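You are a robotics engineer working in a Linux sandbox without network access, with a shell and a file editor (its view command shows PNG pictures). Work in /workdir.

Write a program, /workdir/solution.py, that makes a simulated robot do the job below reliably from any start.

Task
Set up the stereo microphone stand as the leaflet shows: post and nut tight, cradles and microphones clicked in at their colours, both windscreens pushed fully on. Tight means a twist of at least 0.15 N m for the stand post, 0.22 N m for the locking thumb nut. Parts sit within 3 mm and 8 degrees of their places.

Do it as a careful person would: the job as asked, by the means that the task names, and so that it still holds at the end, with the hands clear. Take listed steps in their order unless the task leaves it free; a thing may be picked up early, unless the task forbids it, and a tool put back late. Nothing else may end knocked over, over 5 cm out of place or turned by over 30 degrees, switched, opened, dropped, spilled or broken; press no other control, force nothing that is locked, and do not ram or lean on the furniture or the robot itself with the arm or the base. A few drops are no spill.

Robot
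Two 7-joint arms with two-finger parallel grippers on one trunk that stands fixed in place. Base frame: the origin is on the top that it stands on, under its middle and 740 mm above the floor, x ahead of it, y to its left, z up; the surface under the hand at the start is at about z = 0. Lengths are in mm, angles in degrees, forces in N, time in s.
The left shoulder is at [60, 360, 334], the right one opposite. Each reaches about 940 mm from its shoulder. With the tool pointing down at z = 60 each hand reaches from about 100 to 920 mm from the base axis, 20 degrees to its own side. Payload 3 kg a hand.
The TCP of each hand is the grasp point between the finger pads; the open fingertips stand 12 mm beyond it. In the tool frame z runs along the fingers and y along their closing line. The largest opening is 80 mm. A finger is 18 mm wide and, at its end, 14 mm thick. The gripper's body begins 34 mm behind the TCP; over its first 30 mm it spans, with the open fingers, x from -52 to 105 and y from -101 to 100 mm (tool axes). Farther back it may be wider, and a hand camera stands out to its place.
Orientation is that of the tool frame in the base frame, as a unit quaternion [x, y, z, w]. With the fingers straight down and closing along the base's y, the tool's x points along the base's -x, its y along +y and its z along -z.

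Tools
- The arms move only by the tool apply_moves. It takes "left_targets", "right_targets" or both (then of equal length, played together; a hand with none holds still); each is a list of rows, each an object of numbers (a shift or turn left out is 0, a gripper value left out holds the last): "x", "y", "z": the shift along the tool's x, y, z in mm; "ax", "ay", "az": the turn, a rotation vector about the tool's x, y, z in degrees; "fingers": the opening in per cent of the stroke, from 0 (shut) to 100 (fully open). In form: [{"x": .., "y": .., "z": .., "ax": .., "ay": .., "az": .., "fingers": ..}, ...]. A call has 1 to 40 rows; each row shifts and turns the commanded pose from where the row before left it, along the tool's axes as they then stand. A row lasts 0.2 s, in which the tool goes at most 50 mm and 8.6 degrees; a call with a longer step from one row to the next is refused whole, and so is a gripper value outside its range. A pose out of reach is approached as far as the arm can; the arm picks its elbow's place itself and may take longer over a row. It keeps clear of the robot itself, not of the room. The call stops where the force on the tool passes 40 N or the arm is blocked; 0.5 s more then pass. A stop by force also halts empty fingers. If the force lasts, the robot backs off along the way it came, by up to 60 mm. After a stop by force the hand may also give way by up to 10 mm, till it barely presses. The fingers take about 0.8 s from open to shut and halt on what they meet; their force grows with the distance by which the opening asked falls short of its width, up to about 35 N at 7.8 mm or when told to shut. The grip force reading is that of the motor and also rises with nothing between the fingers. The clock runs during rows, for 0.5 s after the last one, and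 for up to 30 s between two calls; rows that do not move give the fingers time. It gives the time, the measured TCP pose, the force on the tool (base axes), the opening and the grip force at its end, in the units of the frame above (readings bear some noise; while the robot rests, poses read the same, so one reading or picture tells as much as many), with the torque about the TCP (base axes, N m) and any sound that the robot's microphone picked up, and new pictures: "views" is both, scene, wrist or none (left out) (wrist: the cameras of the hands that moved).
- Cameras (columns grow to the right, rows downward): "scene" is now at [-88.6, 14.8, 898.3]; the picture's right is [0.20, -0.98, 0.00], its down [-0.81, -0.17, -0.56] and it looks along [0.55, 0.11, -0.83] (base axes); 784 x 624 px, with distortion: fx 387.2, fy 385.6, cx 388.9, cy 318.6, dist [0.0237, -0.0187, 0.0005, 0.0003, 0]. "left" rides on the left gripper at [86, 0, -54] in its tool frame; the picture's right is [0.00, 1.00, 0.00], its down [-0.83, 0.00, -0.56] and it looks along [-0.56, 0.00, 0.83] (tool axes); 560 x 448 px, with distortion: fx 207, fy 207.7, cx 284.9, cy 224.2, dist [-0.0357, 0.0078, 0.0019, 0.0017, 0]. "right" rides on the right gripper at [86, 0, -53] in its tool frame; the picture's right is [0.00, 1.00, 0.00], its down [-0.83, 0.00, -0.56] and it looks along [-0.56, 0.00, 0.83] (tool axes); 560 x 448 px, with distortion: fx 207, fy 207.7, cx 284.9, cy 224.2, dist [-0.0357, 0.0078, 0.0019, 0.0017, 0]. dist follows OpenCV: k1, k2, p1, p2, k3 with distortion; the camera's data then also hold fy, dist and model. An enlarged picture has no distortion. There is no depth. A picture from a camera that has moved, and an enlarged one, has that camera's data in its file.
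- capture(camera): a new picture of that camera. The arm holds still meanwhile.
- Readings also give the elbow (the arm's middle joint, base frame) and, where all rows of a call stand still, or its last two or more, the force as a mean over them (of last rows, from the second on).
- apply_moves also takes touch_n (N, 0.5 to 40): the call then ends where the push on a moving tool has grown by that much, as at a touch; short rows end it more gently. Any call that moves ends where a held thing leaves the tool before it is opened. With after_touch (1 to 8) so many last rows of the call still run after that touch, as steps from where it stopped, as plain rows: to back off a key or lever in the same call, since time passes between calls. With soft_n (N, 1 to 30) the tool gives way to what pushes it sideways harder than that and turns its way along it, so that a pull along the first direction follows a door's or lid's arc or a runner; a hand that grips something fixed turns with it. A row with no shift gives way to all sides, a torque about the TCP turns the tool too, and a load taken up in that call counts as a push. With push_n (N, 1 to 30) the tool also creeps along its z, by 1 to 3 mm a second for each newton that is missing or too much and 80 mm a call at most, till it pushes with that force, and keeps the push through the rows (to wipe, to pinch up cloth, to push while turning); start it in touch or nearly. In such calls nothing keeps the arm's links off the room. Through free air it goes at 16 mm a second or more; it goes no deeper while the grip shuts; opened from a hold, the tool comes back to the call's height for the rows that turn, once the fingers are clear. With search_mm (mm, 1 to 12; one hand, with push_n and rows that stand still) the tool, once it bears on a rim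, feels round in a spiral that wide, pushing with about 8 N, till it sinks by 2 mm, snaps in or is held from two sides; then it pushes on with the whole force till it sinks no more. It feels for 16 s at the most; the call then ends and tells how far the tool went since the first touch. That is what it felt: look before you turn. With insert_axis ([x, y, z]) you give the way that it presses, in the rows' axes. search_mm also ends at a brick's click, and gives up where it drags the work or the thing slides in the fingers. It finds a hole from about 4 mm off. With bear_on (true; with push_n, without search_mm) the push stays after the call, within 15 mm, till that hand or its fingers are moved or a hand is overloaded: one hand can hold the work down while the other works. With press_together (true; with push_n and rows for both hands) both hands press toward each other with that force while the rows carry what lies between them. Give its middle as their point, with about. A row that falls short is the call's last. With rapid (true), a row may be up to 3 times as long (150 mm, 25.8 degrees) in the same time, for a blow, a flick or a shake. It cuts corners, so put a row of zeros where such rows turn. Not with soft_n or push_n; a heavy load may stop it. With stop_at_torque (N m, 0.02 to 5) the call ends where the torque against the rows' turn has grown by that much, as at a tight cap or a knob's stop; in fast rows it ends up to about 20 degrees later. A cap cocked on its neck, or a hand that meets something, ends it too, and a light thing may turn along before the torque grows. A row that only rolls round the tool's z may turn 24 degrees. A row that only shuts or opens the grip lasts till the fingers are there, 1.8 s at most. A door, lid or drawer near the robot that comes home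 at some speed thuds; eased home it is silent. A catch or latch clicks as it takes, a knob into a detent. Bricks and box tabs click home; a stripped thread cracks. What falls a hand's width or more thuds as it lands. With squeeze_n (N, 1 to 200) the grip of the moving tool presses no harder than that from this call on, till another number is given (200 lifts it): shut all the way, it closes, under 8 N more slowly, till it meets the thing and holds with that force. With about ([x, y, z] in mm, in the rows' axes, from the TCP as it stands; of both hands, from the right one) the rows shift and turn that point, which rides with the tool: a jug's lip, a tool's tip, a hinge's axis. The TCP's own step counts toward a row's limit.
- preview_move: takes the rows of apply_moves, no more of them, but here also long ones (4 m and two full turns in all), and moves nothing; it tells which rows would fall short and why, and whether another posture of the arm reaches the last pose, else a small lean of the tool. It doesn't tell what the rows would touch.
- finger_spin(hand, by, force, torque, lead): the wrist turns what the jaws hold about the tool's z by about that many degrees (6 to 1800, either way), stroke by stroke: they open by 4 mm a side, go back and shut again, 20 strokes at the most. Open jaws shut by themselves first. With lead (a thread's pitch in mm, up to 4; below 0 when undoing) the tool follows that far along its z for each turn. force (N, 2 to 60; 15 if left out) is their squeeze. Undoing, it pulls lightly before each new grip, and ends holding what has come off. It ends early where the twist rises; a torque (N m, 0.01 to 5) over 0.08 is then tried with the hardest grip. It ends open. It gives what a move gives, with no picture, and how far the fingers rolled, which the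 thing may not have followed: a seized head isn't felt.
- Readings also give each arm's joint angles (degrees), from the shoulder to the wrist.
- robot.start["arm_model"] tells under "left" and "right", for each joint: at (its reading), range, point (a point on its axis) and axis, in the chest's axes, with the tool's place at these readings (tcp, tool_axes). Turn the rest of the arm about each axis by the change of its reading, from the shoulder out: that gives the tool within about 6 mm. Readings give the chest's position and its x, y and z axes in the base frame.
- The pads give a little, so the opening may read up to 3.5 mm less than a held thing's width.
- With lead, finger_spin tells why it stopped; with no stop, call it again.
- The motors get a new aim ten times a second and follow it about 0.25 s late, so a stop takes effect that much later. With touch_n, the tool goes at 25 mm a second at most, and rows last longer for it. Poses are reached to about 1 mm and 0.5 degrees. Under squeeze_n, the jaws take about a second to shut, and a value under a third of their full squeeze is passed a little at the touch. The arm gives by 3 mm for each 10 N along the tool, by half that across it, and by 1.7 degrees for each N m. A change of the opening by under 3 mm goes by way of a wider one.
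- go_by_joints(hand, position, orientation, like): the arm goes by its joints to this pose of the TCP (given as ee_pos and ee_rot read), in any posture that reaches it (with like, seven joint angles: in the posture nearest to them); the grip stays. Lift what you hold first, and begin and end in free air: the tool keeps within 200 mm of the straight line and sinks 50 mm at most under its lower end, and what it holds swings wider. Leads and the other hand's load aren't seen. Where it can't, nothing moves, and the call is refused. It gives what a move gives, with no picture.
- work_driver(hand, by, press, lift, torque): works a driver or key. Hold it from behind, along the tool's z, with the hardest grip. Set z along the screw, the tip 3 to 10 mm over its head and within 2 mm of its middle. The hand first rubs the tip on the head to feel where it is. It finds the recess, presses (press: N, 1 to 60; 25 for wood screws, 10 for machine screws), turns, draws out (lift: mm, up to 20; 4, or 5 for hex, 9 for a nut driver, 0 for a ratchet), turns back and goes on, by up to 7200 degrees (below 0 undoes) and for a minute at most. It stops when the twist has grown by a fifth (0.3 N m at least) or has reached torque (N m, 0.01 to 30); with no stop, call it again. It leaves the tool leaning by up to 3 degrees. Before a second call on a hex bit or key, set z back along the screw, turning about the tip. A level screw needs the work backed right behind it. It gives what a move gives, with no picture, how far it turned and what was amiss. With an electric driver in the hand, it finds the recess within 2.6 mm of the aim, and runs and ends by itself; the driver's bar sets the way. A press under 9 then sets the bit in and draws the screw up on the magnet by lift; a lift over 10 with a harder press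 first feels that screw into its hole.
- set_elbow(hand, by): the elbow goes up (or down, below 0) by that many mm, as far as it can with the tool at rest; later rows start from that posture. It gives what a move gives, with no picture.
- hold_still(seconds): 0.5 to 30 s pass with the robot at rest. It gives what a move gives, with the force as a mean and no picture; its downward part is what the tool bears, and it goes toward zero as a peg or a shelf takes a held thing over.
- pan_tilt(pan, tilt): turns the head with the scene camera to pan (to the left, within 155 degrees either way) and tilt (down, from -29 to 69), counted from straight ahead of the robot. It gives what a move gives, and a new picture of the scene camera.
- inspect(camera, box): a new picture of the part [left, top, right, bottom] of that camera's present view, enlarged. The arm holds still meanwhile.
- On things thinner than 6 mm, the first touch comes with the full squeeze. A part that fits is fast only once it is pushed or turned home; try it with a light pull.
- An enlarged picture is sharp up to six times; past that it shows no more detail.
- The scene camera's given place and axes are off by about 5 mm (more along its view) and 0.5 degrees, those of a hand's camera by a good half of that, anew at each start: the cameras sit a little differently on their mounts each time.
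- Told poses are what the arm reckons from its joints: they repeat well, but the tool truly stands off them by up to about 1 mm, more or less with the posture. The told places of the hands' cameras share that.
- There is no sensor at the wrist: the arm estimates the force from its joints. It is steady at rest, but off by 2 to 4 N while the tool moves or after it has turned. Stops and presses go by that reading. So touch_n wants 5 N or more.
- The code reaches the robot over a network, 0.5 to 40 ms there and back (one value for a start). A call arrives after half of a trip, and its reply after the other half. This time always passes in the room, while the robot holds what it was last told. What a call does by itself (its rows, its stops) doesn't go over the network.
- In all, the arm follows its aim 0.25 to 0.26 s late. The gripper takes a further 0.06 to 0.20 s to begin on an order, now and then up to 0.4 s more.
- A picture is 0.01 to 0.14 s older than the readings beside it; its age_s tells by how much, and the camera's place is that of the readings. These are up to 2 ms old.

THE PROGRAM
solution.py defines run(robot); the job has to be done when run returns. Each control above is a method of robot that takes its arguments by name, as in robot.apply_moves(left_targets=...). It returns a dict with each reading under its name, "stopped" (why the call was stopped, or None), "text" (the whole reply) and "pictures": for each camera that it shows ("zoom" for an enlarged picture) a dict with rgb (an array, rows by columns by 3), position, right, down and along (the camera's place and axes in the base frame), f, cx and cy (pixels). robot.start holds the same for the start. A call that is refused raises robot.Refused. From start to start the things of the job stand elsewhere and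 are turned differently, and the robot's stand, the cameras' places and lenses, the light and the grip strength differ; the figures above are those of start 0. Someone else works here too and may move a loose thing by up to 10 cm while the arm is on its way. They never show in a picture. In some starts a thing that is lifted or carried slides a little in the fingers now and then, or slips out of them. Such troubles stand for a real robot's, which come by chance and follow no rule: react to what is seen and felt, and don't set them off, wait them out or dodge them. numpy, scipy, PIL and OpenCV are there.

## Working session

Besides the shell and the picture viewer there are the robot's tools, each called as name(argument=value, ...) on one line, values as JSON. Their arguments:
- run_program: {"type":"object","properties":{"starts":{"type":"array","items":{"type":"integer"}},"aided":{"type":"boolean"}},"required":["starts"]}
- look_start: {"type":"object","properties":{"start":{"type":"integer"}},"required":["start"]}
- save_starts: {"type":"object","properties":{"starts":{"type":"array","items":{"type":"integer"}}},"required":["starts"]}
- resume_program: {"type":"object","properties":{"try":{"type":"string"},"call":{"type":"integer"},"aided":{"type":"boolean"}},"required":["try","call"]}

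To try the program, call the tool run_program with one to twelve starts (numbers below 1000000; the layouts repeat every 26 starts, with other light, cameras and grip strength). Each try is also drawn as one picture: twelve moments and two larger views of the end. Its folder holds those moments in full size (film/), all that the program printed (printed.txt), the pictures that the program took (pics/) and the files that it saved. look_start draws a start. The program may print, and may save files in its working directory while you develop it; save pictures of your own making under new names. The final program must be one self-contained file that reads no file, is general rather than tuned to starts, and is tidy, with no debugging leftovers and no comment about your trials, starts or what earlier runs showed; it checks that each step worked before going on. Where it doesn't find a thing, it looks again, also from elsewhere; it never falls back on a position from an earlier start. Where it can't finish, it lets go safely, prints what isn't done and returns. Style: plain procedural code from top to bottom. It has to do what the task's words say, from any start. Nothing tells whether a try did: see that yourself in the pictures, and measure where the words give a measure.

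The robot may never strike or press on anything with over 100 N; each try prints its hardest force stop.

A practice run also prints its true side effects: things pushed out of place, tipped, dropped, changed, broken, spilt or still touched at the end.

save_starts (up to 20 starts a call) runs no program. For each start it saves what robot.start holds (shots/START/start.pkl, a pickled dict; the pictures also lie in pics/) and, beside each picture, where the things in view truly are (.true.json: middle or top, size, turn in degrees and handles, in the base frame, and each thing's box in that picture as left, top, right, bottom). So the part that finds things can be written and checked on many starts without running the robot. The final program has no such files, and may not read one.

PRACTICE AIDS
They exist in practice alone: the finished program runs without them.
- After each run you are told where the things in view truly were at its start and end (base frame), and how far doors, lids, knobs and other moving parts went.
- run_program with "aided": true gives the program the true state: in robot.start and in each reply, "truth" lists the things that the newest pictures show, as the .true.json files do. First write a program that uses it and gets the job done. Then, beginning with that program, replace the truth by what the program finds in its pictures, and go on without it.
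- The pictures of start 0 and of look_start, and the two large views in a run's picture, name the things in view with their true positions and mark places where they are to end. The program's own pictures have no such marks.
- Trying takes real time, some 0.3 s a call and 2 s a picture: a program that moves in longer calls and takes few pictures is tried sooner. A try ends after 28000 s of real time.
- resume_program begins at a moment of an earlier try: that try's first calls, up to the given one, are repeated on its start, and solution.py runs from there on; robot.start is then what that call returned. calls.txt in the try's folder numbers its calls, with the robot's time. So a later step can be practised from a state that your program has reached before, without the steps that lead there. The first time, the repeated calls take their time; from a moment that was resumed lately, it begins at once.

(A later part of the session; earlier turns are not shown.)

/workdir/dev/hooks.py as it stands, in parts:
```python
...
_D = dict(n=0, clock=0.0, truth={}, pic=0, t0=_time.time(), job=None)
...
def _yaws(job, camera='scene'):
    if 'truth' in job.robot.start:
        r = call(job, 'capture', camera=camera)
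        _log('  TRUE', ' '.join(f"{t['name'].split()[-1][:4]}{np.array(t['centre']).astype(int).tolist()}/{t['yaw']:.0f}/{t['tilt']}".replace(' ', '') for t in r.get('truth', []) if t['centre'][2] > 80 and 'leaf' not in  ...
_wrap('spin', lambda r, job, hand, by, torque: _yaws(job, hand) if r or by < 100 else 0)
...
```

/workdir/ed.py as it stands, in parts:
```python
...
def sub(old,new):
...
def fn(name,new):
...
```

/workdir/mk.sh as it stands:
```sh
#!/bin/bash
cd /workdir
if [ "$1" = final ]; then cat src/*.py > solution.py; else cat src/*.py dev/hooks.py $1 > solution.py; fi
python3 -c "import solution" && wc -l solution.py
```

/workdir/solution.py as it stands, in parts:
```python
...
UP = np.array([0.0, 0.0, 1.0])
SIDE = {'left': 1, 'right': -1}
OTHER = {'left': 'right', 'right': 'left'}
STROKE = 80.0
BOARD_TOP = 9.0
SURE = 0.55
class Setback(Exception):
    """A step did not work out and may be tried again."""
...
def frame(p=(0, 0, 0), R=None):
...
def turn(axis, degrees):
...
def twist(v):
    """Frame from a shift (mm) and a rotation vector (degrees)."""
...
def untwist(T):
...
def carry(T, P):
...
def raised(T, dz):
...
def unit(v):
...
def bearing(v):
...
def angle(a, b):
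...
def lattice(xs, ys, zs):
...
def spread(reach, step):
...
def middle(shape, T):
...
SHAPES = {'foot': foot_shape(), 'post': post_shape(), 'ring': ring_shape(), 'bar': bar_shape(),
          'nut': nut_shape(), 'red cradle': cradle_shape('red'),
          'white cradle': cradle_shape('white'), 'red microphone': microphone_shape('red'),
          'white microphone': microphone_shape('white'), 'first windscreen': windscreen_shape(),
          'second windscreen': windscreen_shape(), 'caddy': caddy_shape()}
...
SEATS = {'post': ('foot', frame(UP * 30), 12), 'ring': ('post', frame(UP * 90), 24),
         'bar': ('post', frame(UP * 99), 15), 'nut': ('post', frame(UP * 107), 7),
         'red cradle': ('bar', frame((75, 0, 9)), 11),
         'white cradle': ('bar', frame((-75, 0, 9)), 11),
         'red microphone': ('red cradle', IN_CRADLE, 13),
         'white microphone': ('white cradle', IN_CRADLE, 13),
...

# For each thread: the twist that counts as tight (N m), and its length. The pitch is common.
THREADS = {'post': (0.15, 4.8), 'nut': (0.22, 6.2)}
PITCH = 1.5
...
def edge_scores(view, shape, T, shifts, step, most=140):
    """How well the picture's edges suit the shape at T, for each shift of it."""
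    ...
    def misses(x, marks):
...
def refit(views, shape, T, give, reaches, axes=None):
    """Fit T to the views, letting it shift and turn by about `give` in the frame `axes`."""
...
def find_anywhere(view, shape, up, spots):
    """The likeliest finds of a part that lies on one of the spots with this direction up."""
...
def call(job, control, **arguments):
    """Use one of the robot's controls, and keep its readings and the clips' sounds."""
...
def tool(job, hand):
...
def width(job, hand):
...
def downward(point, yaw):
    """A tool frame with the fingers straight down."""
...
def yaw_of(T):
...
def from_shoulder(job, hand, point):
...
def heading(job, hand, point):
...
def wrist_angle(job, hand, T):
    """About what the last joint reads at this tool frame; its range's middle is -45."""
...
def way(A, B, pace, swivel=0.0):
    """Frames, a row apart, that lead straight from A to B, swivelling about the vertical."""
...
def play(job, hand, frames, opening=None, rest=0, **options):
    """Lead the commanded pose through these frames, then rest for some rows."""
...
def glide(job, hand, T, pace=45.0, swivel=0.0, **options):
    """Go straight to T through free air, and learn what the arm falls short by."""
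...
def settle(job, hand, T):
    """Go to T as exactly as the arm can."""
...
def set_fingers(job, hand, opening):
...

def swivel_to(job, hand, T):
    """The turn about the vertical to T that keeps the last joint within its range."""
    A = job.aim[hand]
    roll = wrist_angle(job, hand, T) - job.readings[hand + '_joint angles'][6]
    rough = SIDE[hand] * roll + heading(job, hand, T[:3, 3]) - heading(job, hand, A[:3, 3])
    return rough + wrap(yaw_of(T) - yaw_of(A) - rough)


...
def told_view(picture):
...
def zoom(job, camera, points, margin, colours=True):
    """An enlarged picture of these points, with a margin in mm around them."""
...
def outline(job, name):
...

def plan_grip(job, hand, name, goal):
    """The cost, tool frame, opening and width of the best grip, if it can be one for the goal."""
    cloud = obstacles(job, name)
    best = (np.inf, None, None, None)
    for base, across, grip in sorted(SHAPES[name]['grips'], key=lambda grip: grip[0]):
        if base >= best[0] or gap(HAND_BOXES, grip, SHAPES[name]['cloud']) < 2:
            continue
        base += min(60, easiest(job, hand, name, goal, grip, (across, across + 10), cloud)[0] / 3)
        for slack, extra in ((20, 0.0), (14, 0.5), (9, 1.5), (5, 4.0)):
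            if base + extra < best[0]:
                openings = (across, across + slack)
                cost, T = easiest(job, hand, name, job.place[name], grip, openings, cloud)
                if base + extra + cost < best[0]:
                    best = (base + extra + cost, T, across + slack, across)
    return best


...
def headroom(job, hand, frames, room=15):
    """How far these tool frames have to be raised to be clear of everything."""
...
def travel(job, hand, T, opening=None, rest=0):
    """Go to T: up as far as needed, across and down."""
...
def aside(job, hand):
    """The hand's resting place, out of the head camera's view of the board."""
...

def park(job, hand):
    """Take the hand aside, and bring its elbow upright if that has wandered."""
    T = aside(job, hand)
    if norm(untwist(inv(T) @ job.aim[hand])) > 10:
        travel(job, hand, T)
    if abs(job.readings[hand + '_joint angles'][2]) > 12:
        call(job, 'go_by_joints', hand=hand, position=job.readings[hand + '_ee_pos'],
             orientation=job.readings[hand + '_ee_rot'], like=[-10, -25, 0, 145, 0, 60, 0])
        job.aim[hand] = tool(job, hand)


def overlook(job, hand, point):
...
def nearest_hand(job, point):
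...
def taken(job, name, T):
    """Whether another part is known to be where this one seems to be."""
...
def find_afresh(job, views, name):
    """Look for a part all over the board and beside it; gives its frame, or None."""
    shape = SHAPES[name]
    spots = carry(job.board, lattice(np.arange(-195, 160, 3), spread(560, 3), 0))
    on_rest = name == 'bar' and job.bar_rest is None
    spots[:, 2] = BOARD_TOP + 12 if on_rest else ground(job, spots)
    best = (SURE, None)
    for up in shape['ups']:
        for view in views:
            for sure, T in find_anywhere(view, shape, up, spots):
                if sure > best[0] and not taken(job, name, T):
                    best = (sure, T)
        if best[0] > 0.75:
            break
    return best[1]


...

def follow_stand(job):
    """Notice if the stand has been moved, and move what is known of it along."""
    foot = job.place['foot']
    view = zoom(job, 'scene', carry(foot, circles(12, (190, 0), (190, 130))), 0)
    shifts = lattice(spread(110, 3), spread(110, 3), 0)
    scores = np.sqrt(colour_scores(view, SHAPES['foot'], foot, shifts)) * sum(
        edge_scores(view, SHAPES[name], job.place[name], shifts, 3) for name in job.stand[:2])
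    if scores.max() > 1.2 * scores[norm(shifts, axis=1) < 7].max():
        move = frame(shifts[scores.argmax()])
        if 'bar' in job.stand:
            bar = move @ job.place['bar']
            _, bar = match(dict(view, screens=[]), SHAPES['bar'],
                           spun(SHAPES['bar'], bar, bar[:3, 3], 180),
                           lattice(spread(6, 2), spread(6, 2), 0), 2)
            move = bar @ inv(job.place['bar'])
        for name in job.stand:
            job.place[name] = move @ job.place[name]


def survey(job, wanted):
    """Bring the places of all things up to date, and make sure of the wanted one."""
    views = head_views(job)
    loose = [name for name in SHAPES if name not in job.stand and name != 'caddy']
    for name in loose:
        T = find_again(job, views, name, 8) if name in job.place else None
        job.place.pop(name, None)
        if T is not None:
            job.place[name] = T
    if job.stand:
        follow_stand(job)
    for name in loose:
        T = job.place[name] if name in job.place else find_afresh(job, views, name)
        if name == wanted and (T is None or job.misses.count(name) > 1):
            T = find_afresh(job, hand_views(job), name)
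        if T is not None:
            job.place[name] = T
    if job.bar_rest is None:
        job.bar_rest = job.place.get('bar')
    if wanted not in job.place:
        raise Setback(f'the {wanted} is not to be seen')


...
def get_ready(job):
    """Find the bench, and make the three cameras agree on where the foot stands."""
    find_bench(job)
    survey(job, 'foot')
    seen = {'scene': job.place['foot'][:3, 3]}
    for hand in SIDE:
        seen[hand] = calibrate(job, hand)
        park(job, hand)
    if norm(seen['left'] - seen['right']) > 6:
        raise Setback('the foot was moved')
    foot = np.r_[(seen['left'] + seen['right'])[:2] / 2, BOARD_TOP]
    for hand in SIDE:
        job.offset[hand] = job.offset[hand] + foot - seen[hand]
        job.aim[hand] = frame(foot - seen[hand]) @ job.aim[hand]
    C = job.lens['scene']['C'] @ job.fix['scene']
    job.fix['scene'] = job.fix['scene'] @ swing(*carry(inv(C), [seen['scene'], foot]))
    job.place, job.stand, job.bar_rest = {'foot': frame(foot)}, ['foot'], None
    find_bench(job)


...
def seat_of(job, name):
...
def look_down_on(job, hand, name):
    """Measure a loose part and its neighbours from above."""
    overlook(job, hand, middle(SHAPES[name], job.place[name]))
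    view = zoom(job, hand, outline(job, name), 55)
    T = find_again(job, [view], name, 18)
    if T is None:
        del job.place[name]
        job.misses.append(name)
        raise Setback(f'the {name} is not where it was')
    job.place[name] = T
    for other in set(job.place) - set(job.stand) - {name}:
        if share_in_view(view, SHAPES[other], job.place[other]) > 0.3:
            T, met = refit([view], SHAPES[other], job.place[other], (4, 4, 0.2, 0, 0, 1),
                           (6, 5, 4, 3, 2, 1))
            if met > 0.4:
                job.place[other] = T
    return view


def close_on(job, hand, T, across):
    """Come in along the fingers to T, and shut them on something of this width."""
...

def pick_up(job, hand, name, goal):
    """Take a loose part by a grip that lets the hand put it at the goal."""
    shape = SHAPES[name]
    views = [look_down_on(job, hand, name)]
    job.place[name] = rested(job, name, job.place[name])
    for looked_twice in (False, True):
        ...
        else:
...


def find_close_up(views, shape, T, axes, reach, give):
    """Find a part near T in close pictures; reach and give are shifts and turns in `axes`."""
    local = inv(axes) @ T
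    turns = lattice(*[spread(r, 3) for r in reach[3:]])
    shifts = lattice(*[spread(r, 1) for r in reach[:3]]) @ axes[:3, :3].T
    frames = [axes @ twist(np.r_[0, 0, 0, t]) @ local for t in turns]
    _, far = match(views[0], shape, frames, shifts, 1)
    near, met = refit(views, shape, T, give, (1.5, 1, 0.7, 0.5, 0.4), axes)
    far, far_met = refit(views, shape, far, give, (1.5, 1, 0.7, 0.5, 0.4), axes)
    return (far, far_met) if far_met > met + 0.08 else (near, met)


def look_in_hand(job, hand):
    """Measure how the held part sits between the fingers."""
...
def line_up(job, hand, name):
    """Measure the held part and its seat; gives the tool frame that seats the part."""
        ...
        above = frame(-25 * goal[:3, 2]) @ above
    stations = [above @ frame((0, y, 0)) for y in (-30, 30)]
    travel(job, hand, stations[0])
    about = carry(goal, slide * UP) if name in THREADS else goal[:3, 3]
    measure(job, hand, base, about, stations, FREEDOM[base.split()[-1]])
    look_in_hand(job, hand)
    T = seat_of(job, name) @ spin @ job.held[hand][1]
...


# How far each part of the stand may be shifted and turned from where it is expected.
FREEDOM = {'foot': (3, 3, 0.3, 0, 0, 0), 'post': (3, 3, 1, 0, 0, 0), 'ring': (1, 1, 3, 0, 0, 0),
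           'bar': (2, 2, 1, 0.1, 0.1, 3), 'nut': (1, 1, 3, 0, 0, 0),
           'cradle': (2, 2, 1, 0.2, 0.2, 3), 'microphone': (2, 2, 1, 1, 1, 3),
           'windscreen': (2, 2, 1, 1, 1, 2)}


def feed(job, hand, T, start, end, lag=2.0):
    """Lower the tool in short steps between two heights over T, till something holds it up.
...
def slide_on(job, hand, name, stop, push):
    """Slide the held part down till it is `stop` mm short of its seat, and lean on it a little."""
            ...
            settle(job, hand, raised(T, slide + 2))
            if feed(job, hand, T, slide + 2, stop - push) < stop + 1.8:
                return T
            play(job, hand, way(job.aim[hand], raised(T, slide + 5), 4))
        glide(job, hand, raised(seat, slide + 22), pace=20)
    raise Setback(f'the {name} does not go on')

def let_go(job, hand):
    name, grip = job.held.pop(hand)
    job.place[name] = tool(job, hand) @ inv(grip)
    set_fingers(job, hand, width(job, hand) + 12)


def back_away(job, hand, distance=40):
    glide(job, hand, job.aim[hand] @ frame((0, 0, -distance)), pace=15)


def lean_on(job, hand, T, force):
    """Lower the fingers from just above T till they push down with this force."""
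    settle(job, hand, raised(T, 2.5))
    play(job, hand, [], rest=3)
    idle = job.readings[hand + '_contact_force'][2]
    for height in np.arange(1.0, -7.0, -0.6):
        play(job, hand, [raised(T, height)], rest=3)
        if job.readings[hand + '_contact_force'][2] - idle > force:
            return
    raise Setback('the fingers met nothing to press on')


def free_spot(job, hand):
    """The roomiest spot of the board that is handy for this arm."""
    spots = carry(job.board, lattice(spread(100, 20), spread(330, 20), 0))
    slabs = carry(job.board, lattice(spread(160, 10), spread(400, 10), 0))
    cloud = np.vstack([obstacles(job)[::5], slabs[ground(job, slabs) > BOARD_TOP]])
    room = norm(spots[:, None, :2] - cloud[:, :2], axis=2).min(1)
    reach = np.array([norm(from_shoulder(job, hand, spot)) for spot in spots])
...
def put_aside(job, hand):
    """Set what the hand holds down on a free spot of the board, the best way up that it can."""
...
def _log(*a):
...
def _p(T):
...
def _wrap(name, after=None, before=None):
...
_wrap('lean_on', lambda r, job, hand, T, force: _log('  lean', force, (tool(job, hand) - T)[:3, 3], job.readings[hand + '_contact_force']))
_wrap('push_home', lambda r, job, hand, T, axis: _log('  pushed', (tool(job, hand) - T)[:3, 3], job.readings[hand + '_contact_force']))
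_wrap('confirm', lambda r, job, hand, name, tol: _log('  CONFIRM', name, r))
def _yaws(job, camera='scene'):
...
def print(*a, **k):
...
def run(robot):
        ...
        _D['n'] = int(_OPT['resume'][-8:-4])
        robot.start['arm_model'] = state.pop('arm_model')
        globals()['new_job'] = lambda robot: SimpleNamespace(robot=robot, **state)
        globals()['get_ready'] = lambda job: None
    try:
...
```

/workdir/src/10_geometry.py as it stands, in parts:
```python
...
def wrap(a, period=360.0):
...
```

```bash
cd /workdir; cat > /tmp/e1.py <<'EOF'
from ed import *
# arms
sub('''def swivel_to(job, hand, T):''','''def feel(job, hand, T):
    """Take a short step to T; gives the force on the tool once it rests."""
    play(job, hand, way(job.aim[hand], T, 1.5), rest=3)
    return np.array(job.readings[hand + '_contact_force'])


def swing_arm(job, hand, T, like):
    """Go to T by the joints, into the posture nearest to these joint angles."""
    reply = call(job, 'go_by_joints', hand=hand, position=(T[:3, 3] - job.offset[hand]).tolist(),
                 orientation=Rot.from_matrix(T[:3, :3]).as_quat().tolist(), like=like)
    job.aim[hand] = tool(job, hand)
    if reply['stopped']:
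        raise Setback(f'the {hand} arm stopped: {reply["stopped"]}')


def swivel_to(job, hand, T):''')
fn('park','''
def park(job, hand):
    """Take the hand aside, with its elbow upright."""
    T = aside(job, hand)
    away = norm(untwist(inv(T) @ job.aim[hand])) > 10
    aloft = hand not in job.held and job.aim[hand][2, 3] > 280
    if away and not aloft:
        travel(job, hand, T)
    if away and aloft or abs(job.readings[hand + '_joint angles'][2]) > 12:
        swing_arm(job, hand, T, [-10, -25, 0, 145, 0, 60, 0])
''')
# survey
sub('''    best = (SURE, None)
    for up in shape['ups']:
        for view in views:
            for sure, T in find_anywhere(view, shape, up, spots):
                if sure > best[0] and not taken(job, name, T):
                    best = (sure, T)
''','''    best = (-np.inf, None)
    for up in shape['ups']:
        for view in views:
            for sure, T in find_anywhere(view, shape, up, spots):
                doubt = sum(0.25 for p in job.misses[name] if norm(p - middle(shape, T)) < 10)
                if sure > SURE and sure - doubt > best[0] and not taken(job, name, T):
                    best = (sure - doubt, T)
''')
sub("job.misses.count(name) > 1","len(job.misses[name]) > 1")
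sub('''        del job.place[name]
        job.misses.append(name)
''','''        job.misses[name].append(middle(SHAPES[name], job.place.pop(name)))
''')
sub('''    job.place, job.stand, job.bar_rest = {'foot': frame(foot)}, ['foot'], None
''','''    yaw = np.clip((norm(from_shoulder(job, 'left', foot)) - 720) / 8, -30, 0)
    job.place, job.stand, job.bar_rest = {'foot': frame(foot) @ turn('z', yaw)}, ['foot'], None
''')
sub('''    """Find the bench, and make the three cameras agree on where the foot stands."""''',
'''    """Find the bench, and make the three cameras agree on where the foot stands.

    The foot's frame is turned so that both hands will have room at the microphones."""''')
# handling
fn('find_close_up','''
def find_close_up(views, shape, T, axes, reach, give):
    """Find a part near T in close pictures; reach and give are shifts and turns in `axes`."""
    local = inv(axes) @ T
    turns = lattice(*[spread(r, 3) for r in reach[3:]])
    shifts = lattice(*[spread(r, 1) for r in reach[:3]]) @ axes[:3, :3].T
    frames = [axes @ twist(np.r_[0, 0, 0, t]) @ local for t in turns]
    scores = np.array([sum(edge_scores(v, shape, F, shifts, 1) for v in views) for F in frames])
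    far = frame(shifts[scores.max(0).argmax()]) @ frames[scores.max(1).argmax()]
    near, met = refit(views, shape, T, give, (1.5, 1, 0.7, 0.5, 0.4), axes)
    far, far_met = refit(views, shape, far, give, (1.5, 1, 0.7, 0.5, 0.4), axes)
    return (far, far_met) if far_met > met + 0.08 else (near, met)
''')
fn('measure','''
def close_views(job, hand, points, T):
    """Two pictures of these points, with the tool to either side of T."""
    stations = [T @ frame((0, y, 0)) for y in (-28, 28)]
    lift = headroom(job, hand, stations)
    travel(job, hand, raised(stations[0], lift), rest=2)
    views = [zoom(job, hand, points, 8, colours=False)]
    glide(job, hand, raised(stations[1], lift), pace=25, rest=2)
    return views + [zoom(job, hand, points, 8, colours=False)]


def locate(job, views, name, about):
    """The frame of a part of the stand, as close pictures around a point show it."""
    give = np.array(FREEDOM[name.split()[-1]])
    T, met = find_close_up(views, SHAPES[name], job.place[name], frame(about), 3 * give, give)
    if met < 0.3:
        job.misses[name].append(about)
        raise Setback(f'the {name} is not seen in its place')
    return T


def measure(job, hand, name, about, station):
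    """Measure a part of the stand around a point; if it has moved, all of the stand has."""
    P = outline(job, name)
    P = P[norm(P - about, axis=1) < (45 if name in ('bar', 'foot', 'post') else 110)]
    T = locate(job, close_views(job, hand, P[P[:, 2] > BOARD_TOP + 22], station), name, about)
    move = untwist(frame(-about) @ T @ inv(job.place[name]) @ frame(about)) * (1, 1, 0, 0, 0, 1)
    if norm(move) > 2:
        move_stand(job, frame(about) @ twist(move) @ frame(-about))
    job.place[name] = T
''')
sub('''        for name in job.stand:
            job.place[name] = move @ job.place[name]
''','''        move_stand(job, move)
''')
sub('''def follow_stand(job):''','''def move_stand(job, move):
    for name in job.stand:
        job.place[name] = move @ job.place[name]


def unseat(job, name):
    """Count a part as loose again."""
    job.stand.remove(name)
    job.done.discard(name)


def follow_stand(job):''')
sub('''    if job.stand:
        follow_stand(job)
''','''    if job.stand:
        follow_stand(job)
    for name in job.stand[1:]:
        missed = any(p[2] > 100 for p in job.misses[name])
        T = find_afresh(job, views, name) if missed else None
        if T is not None and norm((T - job.place[name])[:3, 3]) > 50:
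            unseat(job, name)
            job.place[name] = T
''')
sub('''    stations = [above @ frame((0, y, 0)) for y in (-30, 30)]
    travel(job, hand, stations[0])
    about = carry(goal, slide * UP) if name in THREADS else goal[:3, 3]
    measure(job, hand, base, about, stations, FREEDOM[base.split()[-1]])
''','''    measure(job, hand, base, carry(goal, slide * UP) if name in THREADS else goal[:3, 3], above)
''')
sub('''# How far each part of the stand may be shifted and turned from where it is expected.
FREEDOM = {'foot': (3, 3, 0.3, 0, 0, 0), 'post': (3, 3, 1, 0, 0, 0), 'ring': (1, 1, 3, 0, 0, 0),
           'bar': (2, 2, 1, 0.1, 0.1, 3), 'nut': (1, 1, 3, 0, 0, 0),
           'cradle': (2, 2, 1, 0.2, 0.2, 3), 'microphone': (2, 2, 1, 1, 1, 3),
           'windscreen': (2, 2, 1, 1, 1, 2)}


''','')
sub('''# For each thread:''','''# How far each part of the stand is likely to be shifted and turned from where it is expected.
FREEDOM = {'foot': (3, 3, 0.3, 0, 0, 0), 'post': (3, 3, 2, 0, 0, 0), 'ring': (2, 2, 2, 0, 0, 0),
           'bar': (3, 3, 1, 0.1, 0.1, 3), 'nut': (3, 3, 2, 0, 0, 0),
           'cradle': (3, 3, 1, 0.2, 0.2, 3), 'microphone': (3, 3, 1, 0.9, 0.9, 3),
           'windscreen': (5, 5, 1, 0.9, 0.9, 2)}

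# For each thread:''')
fn('let_go','''
def let_go(job, hand):
    """Open the fingers a little and draw them out."""
    set_fingers(job, hand, width(job, hand) + 12)
    back_away(job, hand)


def leave(job, hand):
    """Note that the held part now rests where it is."""
    name, grip = job.held.pop(hand)
    job.place[name] = tool(job, hand) @ inv(grip)


def join_stand(job, hand, name):
    leave(job, hand)
    job.place[name] = frame(job.place[name][:3, 3], seat_of(job, name)[:3, :3])
    job.stand.append(name)


def take_hold(job, hand, name, T, across):
    """Measure a part of the stand afresh, and shut the fingers on it at about T."""
    grip = inv(job.place[name]) @ T
    set_fingers(job, hand, across + 20)
    measure(job, hand, name, T[:3, 3], raised(T, 50))
    T = job.place[name] @ grip
    glide(job, hand, raised(T, 45))
    close_on(job, hand, T, across)
''')
fn('back_away','''
def back_away(job, hand):
    glide(job, hand, job.aim[hand] @ frame((0, 0, -48)), pace=15)
''')
fn('lean_on','''
def lean_on(job, hand, T, force):
    """Lower the fingers from just above T till they push down with this force."""
    settle(job, hand, raised(T, 3.5))
    idle = feel(job, hand, raised(T, 2.5))[2]
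    for height in np.arange(1.0, -7.0, -0.6):
        if feel(job, hand, raised(T, height))[2] - idle > force:
            return
    raise Setback('the fingers met nothing to press on')
''')
sub('''            if feed(job, hand, T, slide + 2, stop - push) < stop + 1.8:
                return T
''','''            if feed(job, hand, T, slide + 2, stop - push) < stop + 1.8:
                join_stand(job, hand, name)
                return
''')
sub('''    let_go(job, hand)
    back_away(job, hand, 55)

''','''    leave(job, hand)
    let_go(job, hand)

''')
EOF
python3 /tmp/e1.py 2>&1 || PYTHONPATH=/workdir python3 /tmp/e1.py
cat > src/80_steps.py <<'EOF'
# ------------------------------------------------------- the leaflet's steps

def above(job, hand, name):
    """A tool frame from which the hand's camera has a close view of a part of the stand."""
    P = outline(job, name)
    point = np.r_[middle(SHAPES[name], job.place[name])[:2], P[:, 2].max() + 40]
    near = norm(job.aim[hand][:3, 3] - point) < 120
    return downward(point, yaw_of(job.aim[hand]) if near else heading(job, hand, point))


def confirm(job, hand, name):
    """Look whether a part that was let go sits in its place."""
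    base = SEATS[name][0]
    station = above(job, hand, name)
    if name.endswith(('microphone', 'windscreen')):
        views = close_views(job, hand, np.vstack([outline(job, name), outline(job, base)]), station)
        for part in (base, name):
            job.place[part] = locate(job, views, part, middle(SHAPES[part], job.place[part]))
    else:
        measure(job, hand, name, station[:3, 3] - 55 * UP, station)
    off = inv(seat_of(job, name)) @ job.place[name]
    if norm(off[:3, 3]) > 2.5 or angle(off[:3, 2], UP) > 5:
        if name not in THREADS and 'windscreen' not in name:
            unseat(job, name)
        raise Setback(f'the {name} sits {norm(off[:3, 3]):.1f} mm off its place')


def spin(job, hand, by, torque):
    """Turn what is between the fingers clockwise; tells whether it held this torque."""
    reply = call(job, 'finger_spin', hand=hand, by=by, force=20, torque=torque, lead=PITCH)
    job.aim[hand] = tool(job, hand)
    return 'rose to the torque' in reply['text']


def tighten(job, hand, tight):
    """Run a thread down, then give it a firm last twist."""
    for _ in range(3):
        if spin(job, hand, 900, 1.1 * tight):
            if spin(job, hand, 25, 1.35 * tight) or spin(job, hand, 25, 1.1 * tight):
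                return True
    return False


def screw_on(job, hand, name):
    tight, length = THREADS[name]
    _, across, in_line = SHAPES[name]['grips'][0]
    if hand in job.held:
        slide_on(job, hand, name, length, 1.5)
    point, T = (job.place[name] @ in_line)[:3, 3], tool(job, hand)
    if norm((T[:3, 3] - point) * (1, 1, 0.5)) > 2 or angle(T[:3, 2], -UP) > 2.5:
        let_go(job, hand)
        take_hold(job, hand, name, downward(point, heading(job, hand, point)), across)
    job.place[name] = seat_of(job, name)
    job.retreat[hand] = [raised(job.aim[hand], 50)]
    firm = tighten(job, hand, tight)
    job.retreat.pop(hand)
    back_away(job, hand)
    confirm(job, hand, name)
    if not firm:
        raise Setback(f'the {name} does not get tight')


def lay_on(job, hand, name):
    if hand in job.held:
        slide_on(job, hand, name, 0, 0.8)
        let_go(job, hand)
    confirm(job, hand, name)


def clicked(job):
    return bool(job.sounds) and job.sounds[-1] != 'pop'


def press_home(job, hand, name, opening):
    """Press on top of a part with the fingertips; tells whether its clip took."""
    T = raised(above(job, hand, name), -28)
    glide(job, hand, raised(T, 20), pace=20, opening=opening, rest=2)
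    for force in (6, 11):
        lean_on(job, hand, T, force)
        play(job, hand, way(job.aim[hand], raised(T, 5), 3))
        if clicked(job):
            break
    glide(job, hand, raised(T, 25), pace=15, opening=50)
    return clicked(job)


def click_cradle(job, hand, name):
    if hand in job.held:
        job.sounds.clear()
        slide_on(job, hand, name, 0, 2.5)
        let_go(job, hand)
    confirm(job, hand, name)
    if not clicked(job) and not press_home(job, hand, name, 12):
        unseat(job, name)
        raise Setback(f'the {name} does not click in')


def turn_round(job, hand, name):
    """Draw a cradle off its peg and click it on again the other way round."""
    _, across, grip = SHAPES[name]['grips'][-1]
    ways = [job.place[name] @ turn('z', a) @ grip for a in (0, 180)]
    take_hold(job, hand, name, min(ways, key=lambda T: wrist_angle(job, hand, T)), across)
    unseat(job, name)
    T = tool(job, hand)
    job.held[hand] = (name, inv(job.place.pop(name)) @ T)
    play(job, hand, way(job.aim[hand], raised(T, 14), 1.0))
    glide(job, hand, raised(T, 35), pace=15)
    T = raised(T, 35) @ turn('z', 180)
    glide(job, hand, T, swivel=swivel_to(job, hand, T))
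    click_cradle(job, hand, name)
    job.done.add(name)


def click_microphone(job, hand, name):
    """A cradle's clip takes the microphone one way round only, though its ends look alike."""
    for _ in range(3):
        if hand in job.held:
            job.sounds.clear()
            slide_on(job, hand, name, 0.5, 0)
            let_go(job, hand)
        confirm(job, hand, name)
        if press_home(job, hand, name, 0):
            return
        unseat(job, name)
        pick_up(job, hand, name)
        park(job, hand)
        turn_round(job, OTHER[hand], SEATS[name][0])
        park(job, OTHER[hand])
    raise Setback(f'the {name} does not click in')


def hold_down(job, hand, name):
    """Keep a microphone in its clip with the shut fingertips, slanting in over its tail."""
    T = job.place[name]
    T = (downward(carry(T, (0, 0, -3)) + 10 * UP, bearing(T[:3, 2])) @ turn('y', -50)
         @ frame((-9, 0, -12)))
    waiting = raised(T @ frame((0, 0, -90)), 30)
    set_fingers(job, hand, 0)
    swing_arm(job, hand, waiting, [10, 0, 10, 130, 80, 60, -140])
    job.retreat[hand] = [raised(T, 12), waiting]
    glide(job, hand, raised(T, 12), pace=25)
    lean_on(job, hand, T, 7)


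def withdraw(job, hand):
    """Take a hand out of close quarters by the way that was noted for it."""
    for T in job.retreat.pop(hand, []):
        glide(job, hand, frame(T[:3, 3], job.aim[hand][:3, :3]), pace=12)


def ease_along(job, hand, T, axis, stops, give_way):
    """Step toward T along the axis, through these distances from it, till something resists.

    Gives the distance that is left."""
    settle(job, hand, frame((stops[0] + 2.5) * axis) @ T)
    idle = np.mean([feel(job, hand, frame((stops[0] + d) * axis) @ T) for d in (1.5, 1, 0.5)], 0)
    for stop in stops:
        force = feel(job, hand, frame(stop * axis) @ T) - idle
        sideways = force - (force @ axis) * axis
        if force @ axis > 3:
            break
        if give_way and stop < stops[0] - 2 and norm(sideways) > 1.5:
            T = frame(0.3 * unit(sideways)) @ T
    return axis @ (tool(job, hand) - T)[:3, 3]


def slip_over(job, hand, name):
    """Ease the held windscreen onto the microphone's head, far enough for it to stay there."""
    microphone, _, slide = SEATS[name]
    T = line_up(job, hand, name)
    seat, axis = T @ inv(job.held[hand][1]), job.place[microphone][:3, 2]
    glide(job, hand, frame((slide + 12) * axis + 50 * UP) @ T, pace=25)
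    glide(job, hand, frame((slide + 12) * axis) @ T, pace=20)
    job.retreat[hand] = [job.aim[hand]]
    hold_down(job, OTHER[hand], microphone)
    stops = slide - np.r_[np.arange(-1, 3, 0.5), np.arange(3, 21, 1.5)]
    for up, side in ((0, 0), (1, 0), (-1, 0), (0, 1), (0, -1), (2, 0), (-2, 0)):
        look_in_hand(job, hand)
        T = frame(0.9 * (up * UP + side * np.cross(UP, axis))) @ seat @ job.held[hand][1]
        if ease_along(job, hand, T, axis, stops, True) < slide - 12:
            join_stand(job, hand, name)
            set_fingers(job, hand, width(job, hand) + 12)
            return
        play(job, hand, way(job.aim[hand], frame((slide + 5) * axis) @ T, 2))
    raise Setback(f'the {name} does not go on')


def push_windscreen(job, hand, name):
    """Start a windscreen on its microphone, and push it home with the side of the fingertips."""
    microphone, helper = SEATS[name][0], OTHER[hand]
    if hand in job.held:
        slip_over(job, hand, name)
    else:
        measure(job, hand, microphone, job.place[microphone][:3, 3], above(job, hand, microphone))
    seat = seat_of(job, name)
    axis = seat[:3, 2]
    T = downward(carry(seat, 57 * UP) + 3 * UP, bearing(-axis))
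    behind = frame(30 * axis) @ T
    if helper not in job.retreat:
        travel(job, hand, raised(behind, 60))
        hold_down(job, helper, microphone)
    glide(job, hand, behind, pace=15)
    job.retreat[hand] = [behind, raised(behind, 60)]
    set_fingers(job, hand, 0)
    ease_along(job, hand, T, axis, np.r_[np.arange(23, 1, -3), np.arange(1.5, -3, -0.5)], False)
    withdraw(job, hand)
    withdraw(job, helper)
    park(job, helper)
    set_fingers(job, hand, STROKE)
    confirm(job, hand, name)
    if not clicked(job):
        job.done.discard(microphone)


def try_threads(job):
    """Twist the nut once more, which tries the post as well, after all the pushing on the bar."""
    hand = nearest_hand(job, job.place['nut'][:3, 3])
    _, across, in_line = SHAPES['nut']['grips'][0]
    survey(job, 'nut')
    T = downward((job.place['nut'] @ in_line)[:3, 3] + 2 * UP, bearing(job.place['bar'][:, 0]) + 12)
    take_hold(job, hand, 'nut', T, across)
    firm = spin(job, hand, 25, 1.1 * THREADS['nut'][0])
    back_away(job, hand)
    if not firm:
        raise Setback('the nut did not hold its twist')


STEPS = [(screw_on, ['post']), (lay_on, ['ring']), (lay_on, ['bar']), (screw_on, ['nut']),
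         (click_cradle, ['red cradle', 'white cradle']),
         (click_microphone, ['red microphone', 'white microphone']),
         (push_windscreen, ['first windscreen', 'second windscreen'])]


def fit_part(job, fitting, name):
    survey(job, name)
    hand = 'right' if 'windscreen' in name else nearest_hand(job, job.place[name][:3, 3])
    if name not in job.stand:
        pick_up(job, hand, name)
    fitting(job, hand, name)
    job.done.add(name)
    print(f'The {name} is on.')


def clear_hands(job):
    """Leave both hands empty, open and aside."""
    for hand in ('right', 'left'):
        withdraw(job, hand)
    for hand in sorted(SIDE, key=lambda hand: hand in job.held):
        if hand in job.held and width(job, hand) < 6:
            del job.held[hand]
        if hand in job.held:
            put_aside(job, hand)
        park(job, hand)
        set_fingers(job, hand, STROKE)


def attempt(job, action, *arguments):
    """Do something; after a setback, say so and make the hands free. Tells whether it worked."""
    try:
        action(job, *arguments)
        return True
    except Setback as setback:
        print(f'Setback: {setback}.')
    for _ in range(3):
        try:
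            clear_hands(job)
            break
        except Setback as setback:
            print(f'Setback: {setback}.')
    return False


def assemble(job):
    """Go through the steps in order, and stop at one that cannot be done; gives what is left."""
    tries = dict.fromkeys(SEATS, 0)
    ready = any(attempt(job, get_ready) for _ in range(4))
    while ready and len(job.done) < len(SEATS):
        fitting, names = next(step for step in STEPS if not job.done.issuperset(step[1]))
        name = min((name for name in names if name not in job.done), key=tries.get)
        tries[name] += 1
        if tries[name] > 6:
            break
        attempt(job, fit_part, fitting, name)
    left = [name for name in SEATS if name not in job.done]
    if not left and not any(attempt(job, try_threads) for _ in range(3)):
        left = ['last check that post and nut are tight']
    return left


def new_job(robot):
    """All that is known of the robot and of the things."""
    lenses = {camera: told_view(picture) for camera, picture in robot.start['pictures'].items()}
    job = SimpleNamespace(
        robot=robot, readings=dict(robot.start), sounds=[], lens=lenses, tone={},
        fix={camera: np.eye(4) for camera in lenses},
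        offset={camera: np.zeros(3) for camera in lenses},
        board=None, bar_rest=None, place={}, stand=[], done=set(), held={}, retreat={},
        bad_grips=[], misses={name: [] for name in SHAPES})
    job.aim = {hand: tool(job, hand) for hand in SIDE}
    job.mount = {hand: inv(job.aim[hand]) @ lenses[hand]['C'] for hand in SIDE}
    return job


def run(robot):
    job = new_job(robot)
    left = assemble(job)
    attempt(job, clear_hands)
    print('Not done: ' + ', '.join(left) + '.' if left else 'The stand is set up.')
EOF
cat > /tmp/e2.py <<'EOF'
from ed import *
sub('''def pick_up(job, hand, name, goal):
    """Take a loose part by a grip that lets the hand put it at the goal."""''','''def pick_up(job, hand, name):
    """Take a loose part by a grip that lets the hand put it on its seat."""''')
sub("plan_grip(job, hand, name, goal)\n        if T","plan_grip(job, hand, name, seat_of(job, name))\n        if T")
sub("""_wrap('push_home', lambda r, job, hand, T, axis: _log('  pushed', (tool(job, hand) - T)[:3, 3], job.readings[hand + '_contact_force']))
_wrap('confirm', lambda r, job, hand, name, tol: _log('  CONFIRM', name, r))""",
"""_wrap('ease_along', lambda r, job, hand, T, axis, *a: _log('  eased', f'{r:.1f}', (tool(job, hand) - T)[:3, 3] - r * axis, job.readings[hand + '_contact_force']))
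_wrap('confirm', lambda r, job, hand, name: _log('  CONFIRM', name, (inv(seat_of(job, name)) @ job.place[name])[:3, 3]))
_wrap('move_stand', lambda r, job, move: _log('  move_stand', _p(job.place['foot'])))""")
sub("""        robot.start['arm_model'] = state.pop('arm_model')
""","""        robot.start['arm_model'] = state.pop('arm_model')
        if 'done' not in state: state.update(done=set(state['stand'][1:]), misses={name: [] for name in SHAPES})
""")
EOF
PYTHONPATH=/workdir python3 /tmp/e2.py; ./mk.sh; python3 -m pyflakes solution.py 2>&1 | head; grep -n "let_go\|back_away" src/*.py
```

```text
1832 solution.py
python3.13: No module named pyflakes
src/70_handling.py:184:def let_go(job, hand):
src/70_handling.py:187:    back_away(job, hand)
src/70_handling.py:212:def back_away(job, hand):
src/70_handling.py:253:    let_go(job, hand)
src/80_steps.py:51:        let_go(job, hand)
src/80_steps.py:57:    back_away(job, hand)
src/80_steps.py:66:        let_go(job, hand)
src/80_steps.py:91:        let_go(job, hand)
src/80_steps.py:120:            let_go(job, hand)
src/80_steps.py:223:    back_away(job, hand)
```

```bash
cd /workdir; cat > /tmp/e3.py <<'EOF'
from ed import *
sub('''    job.retreat[hand] = [raised(job.aim[hand], 50)]
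    firm = tighten(job, hand, tight)
    job.retreat.pop(hand)
''','''    firm = tighten(job, hand, tight)
''')
sub('''    if hand in job.held:
        job.sounds.clear()
        slide_on(job, hand, name, 0, 2.5)
''','''    job.sounds.clear()
    if hand in job.held:
        slide_on(job, hand, name, 0, 2.5)
''')
sub('''        if hand in job.held:
            job.sounds.clear()
''','''        job.sounds.clear()
        if hand in job.held:
''')
sub('''        missed = any(p[2] > 100 for p in job.misses[name])
        T = find_afresh(job, views, name) if missed else None
''','''        T = find_afresh(job, views, name) if job.misses[name] else None
''')
sub('''        raise Setback(f'the {name} is not seen in its place')
    return T
''','''        raise Setback(f'the {name} is not seen in its place')
    job.misses[name].clear()
    return T
''')
fn('push_windscreen','''
def push_home(job, hand, name):
    """Push a windscreen on till it bottoms, with the side of the fingertips."""
    microphone, helper = SEATS[name][0], OTHER[hand]
    seat = seat_of(job, name)
    axis = seat[:3, 2]
    T = downward(carry(seat, 57 * UP) + 3 * UP, bearing(-axis))
    behind = frame(30 * axis) @ T
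    if helper not in job.retreat:
        travel(job, hand, raised(behind, 60))
        hold_down(job, helper, microphone)
    glide(job, hand, behind, pace=15)
    job.retreat[hand] = [behind, raised(behind, 60)]
    set_fingers(job, hand, 0)
    stops = np.r_[np.arange(23, 1, -3), np.arange(1.5, -3, -0.5)]
    job.place[name] = frame(ease_along(job, hand, T, axis, stops, False) * axis) @ seat
    withdraw(job, hand)
    withdraw(job, helper)
    park(job, helper)
    set_fingers(job, hand, STROKE)


def push_windscreen(job, hand, name):
    microphone = SEATS[name][0]
    try:
        if hand in job.held:
            slip_over(job, hand, name)
        else:
            measure(job, hand, microphone, job.place[microphone][:3, 3], above(job, hand, name))
        push_home(job, hand, name)
        confirm(job, hand, name)
    finally:
        if not clicked(job):
            job.done.discard(microphone)
''')
sub('''        _log('  TRUE', ' '.join(f"{t['name'].split()[-1][:4]}{np.array(t['centre']).astype(int).tolist()}/{t['yaw']:.0f}/{t['tilt']}".replace(' ', '') for t in r.get('truth', []) if t['centre'][2] > 80 and 'leaf' not in t['name'] or 'foot' in t['name']))''',
'''        old = _D.setdefault('old', []); new = [t for t in r.get('truth', []) if not any(o['name'] == t['name'] and norm(np.subtract(o['centre'], t['centre'])) < 1.8 and abs(wrap(o['yaw'] - t['yaw'])) < 2.5 for o in old[-60:])]
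        _log('  TRUE', ' '.join(f"{t['name'].split()[-1][:4]}{np.array(t['centre']).astype(int).tolist()}/{t['yaw']:.0f}/{t['tilt']}".replace(' ', '') for t in new)); old += new''')
EOF
PYTHONPATH=/workdir python3 /tmp/e3.py; ./mk.sh; python3 - <<'EOF'
import json
for t in json.load(open('/workdir/shots/0/pics/000_scene.true.json')): print({k:t.get(k) for k in ('name','centre','yaw','tilt')})
EOF
nproc; free -g | head -2; df -h /workdir | tail -1
```

```text
1839 solution.py
2
               total        used        free      shared  buff/cache   available
Mem:               3           0           3           0           0           3
/dev/vda        252G  2.5G   79G   3% /
Traceback (most recent call last):
  File "<stdin>", line 2, in <module>
AttributeError: 'str' object has no attribute 'get'
```

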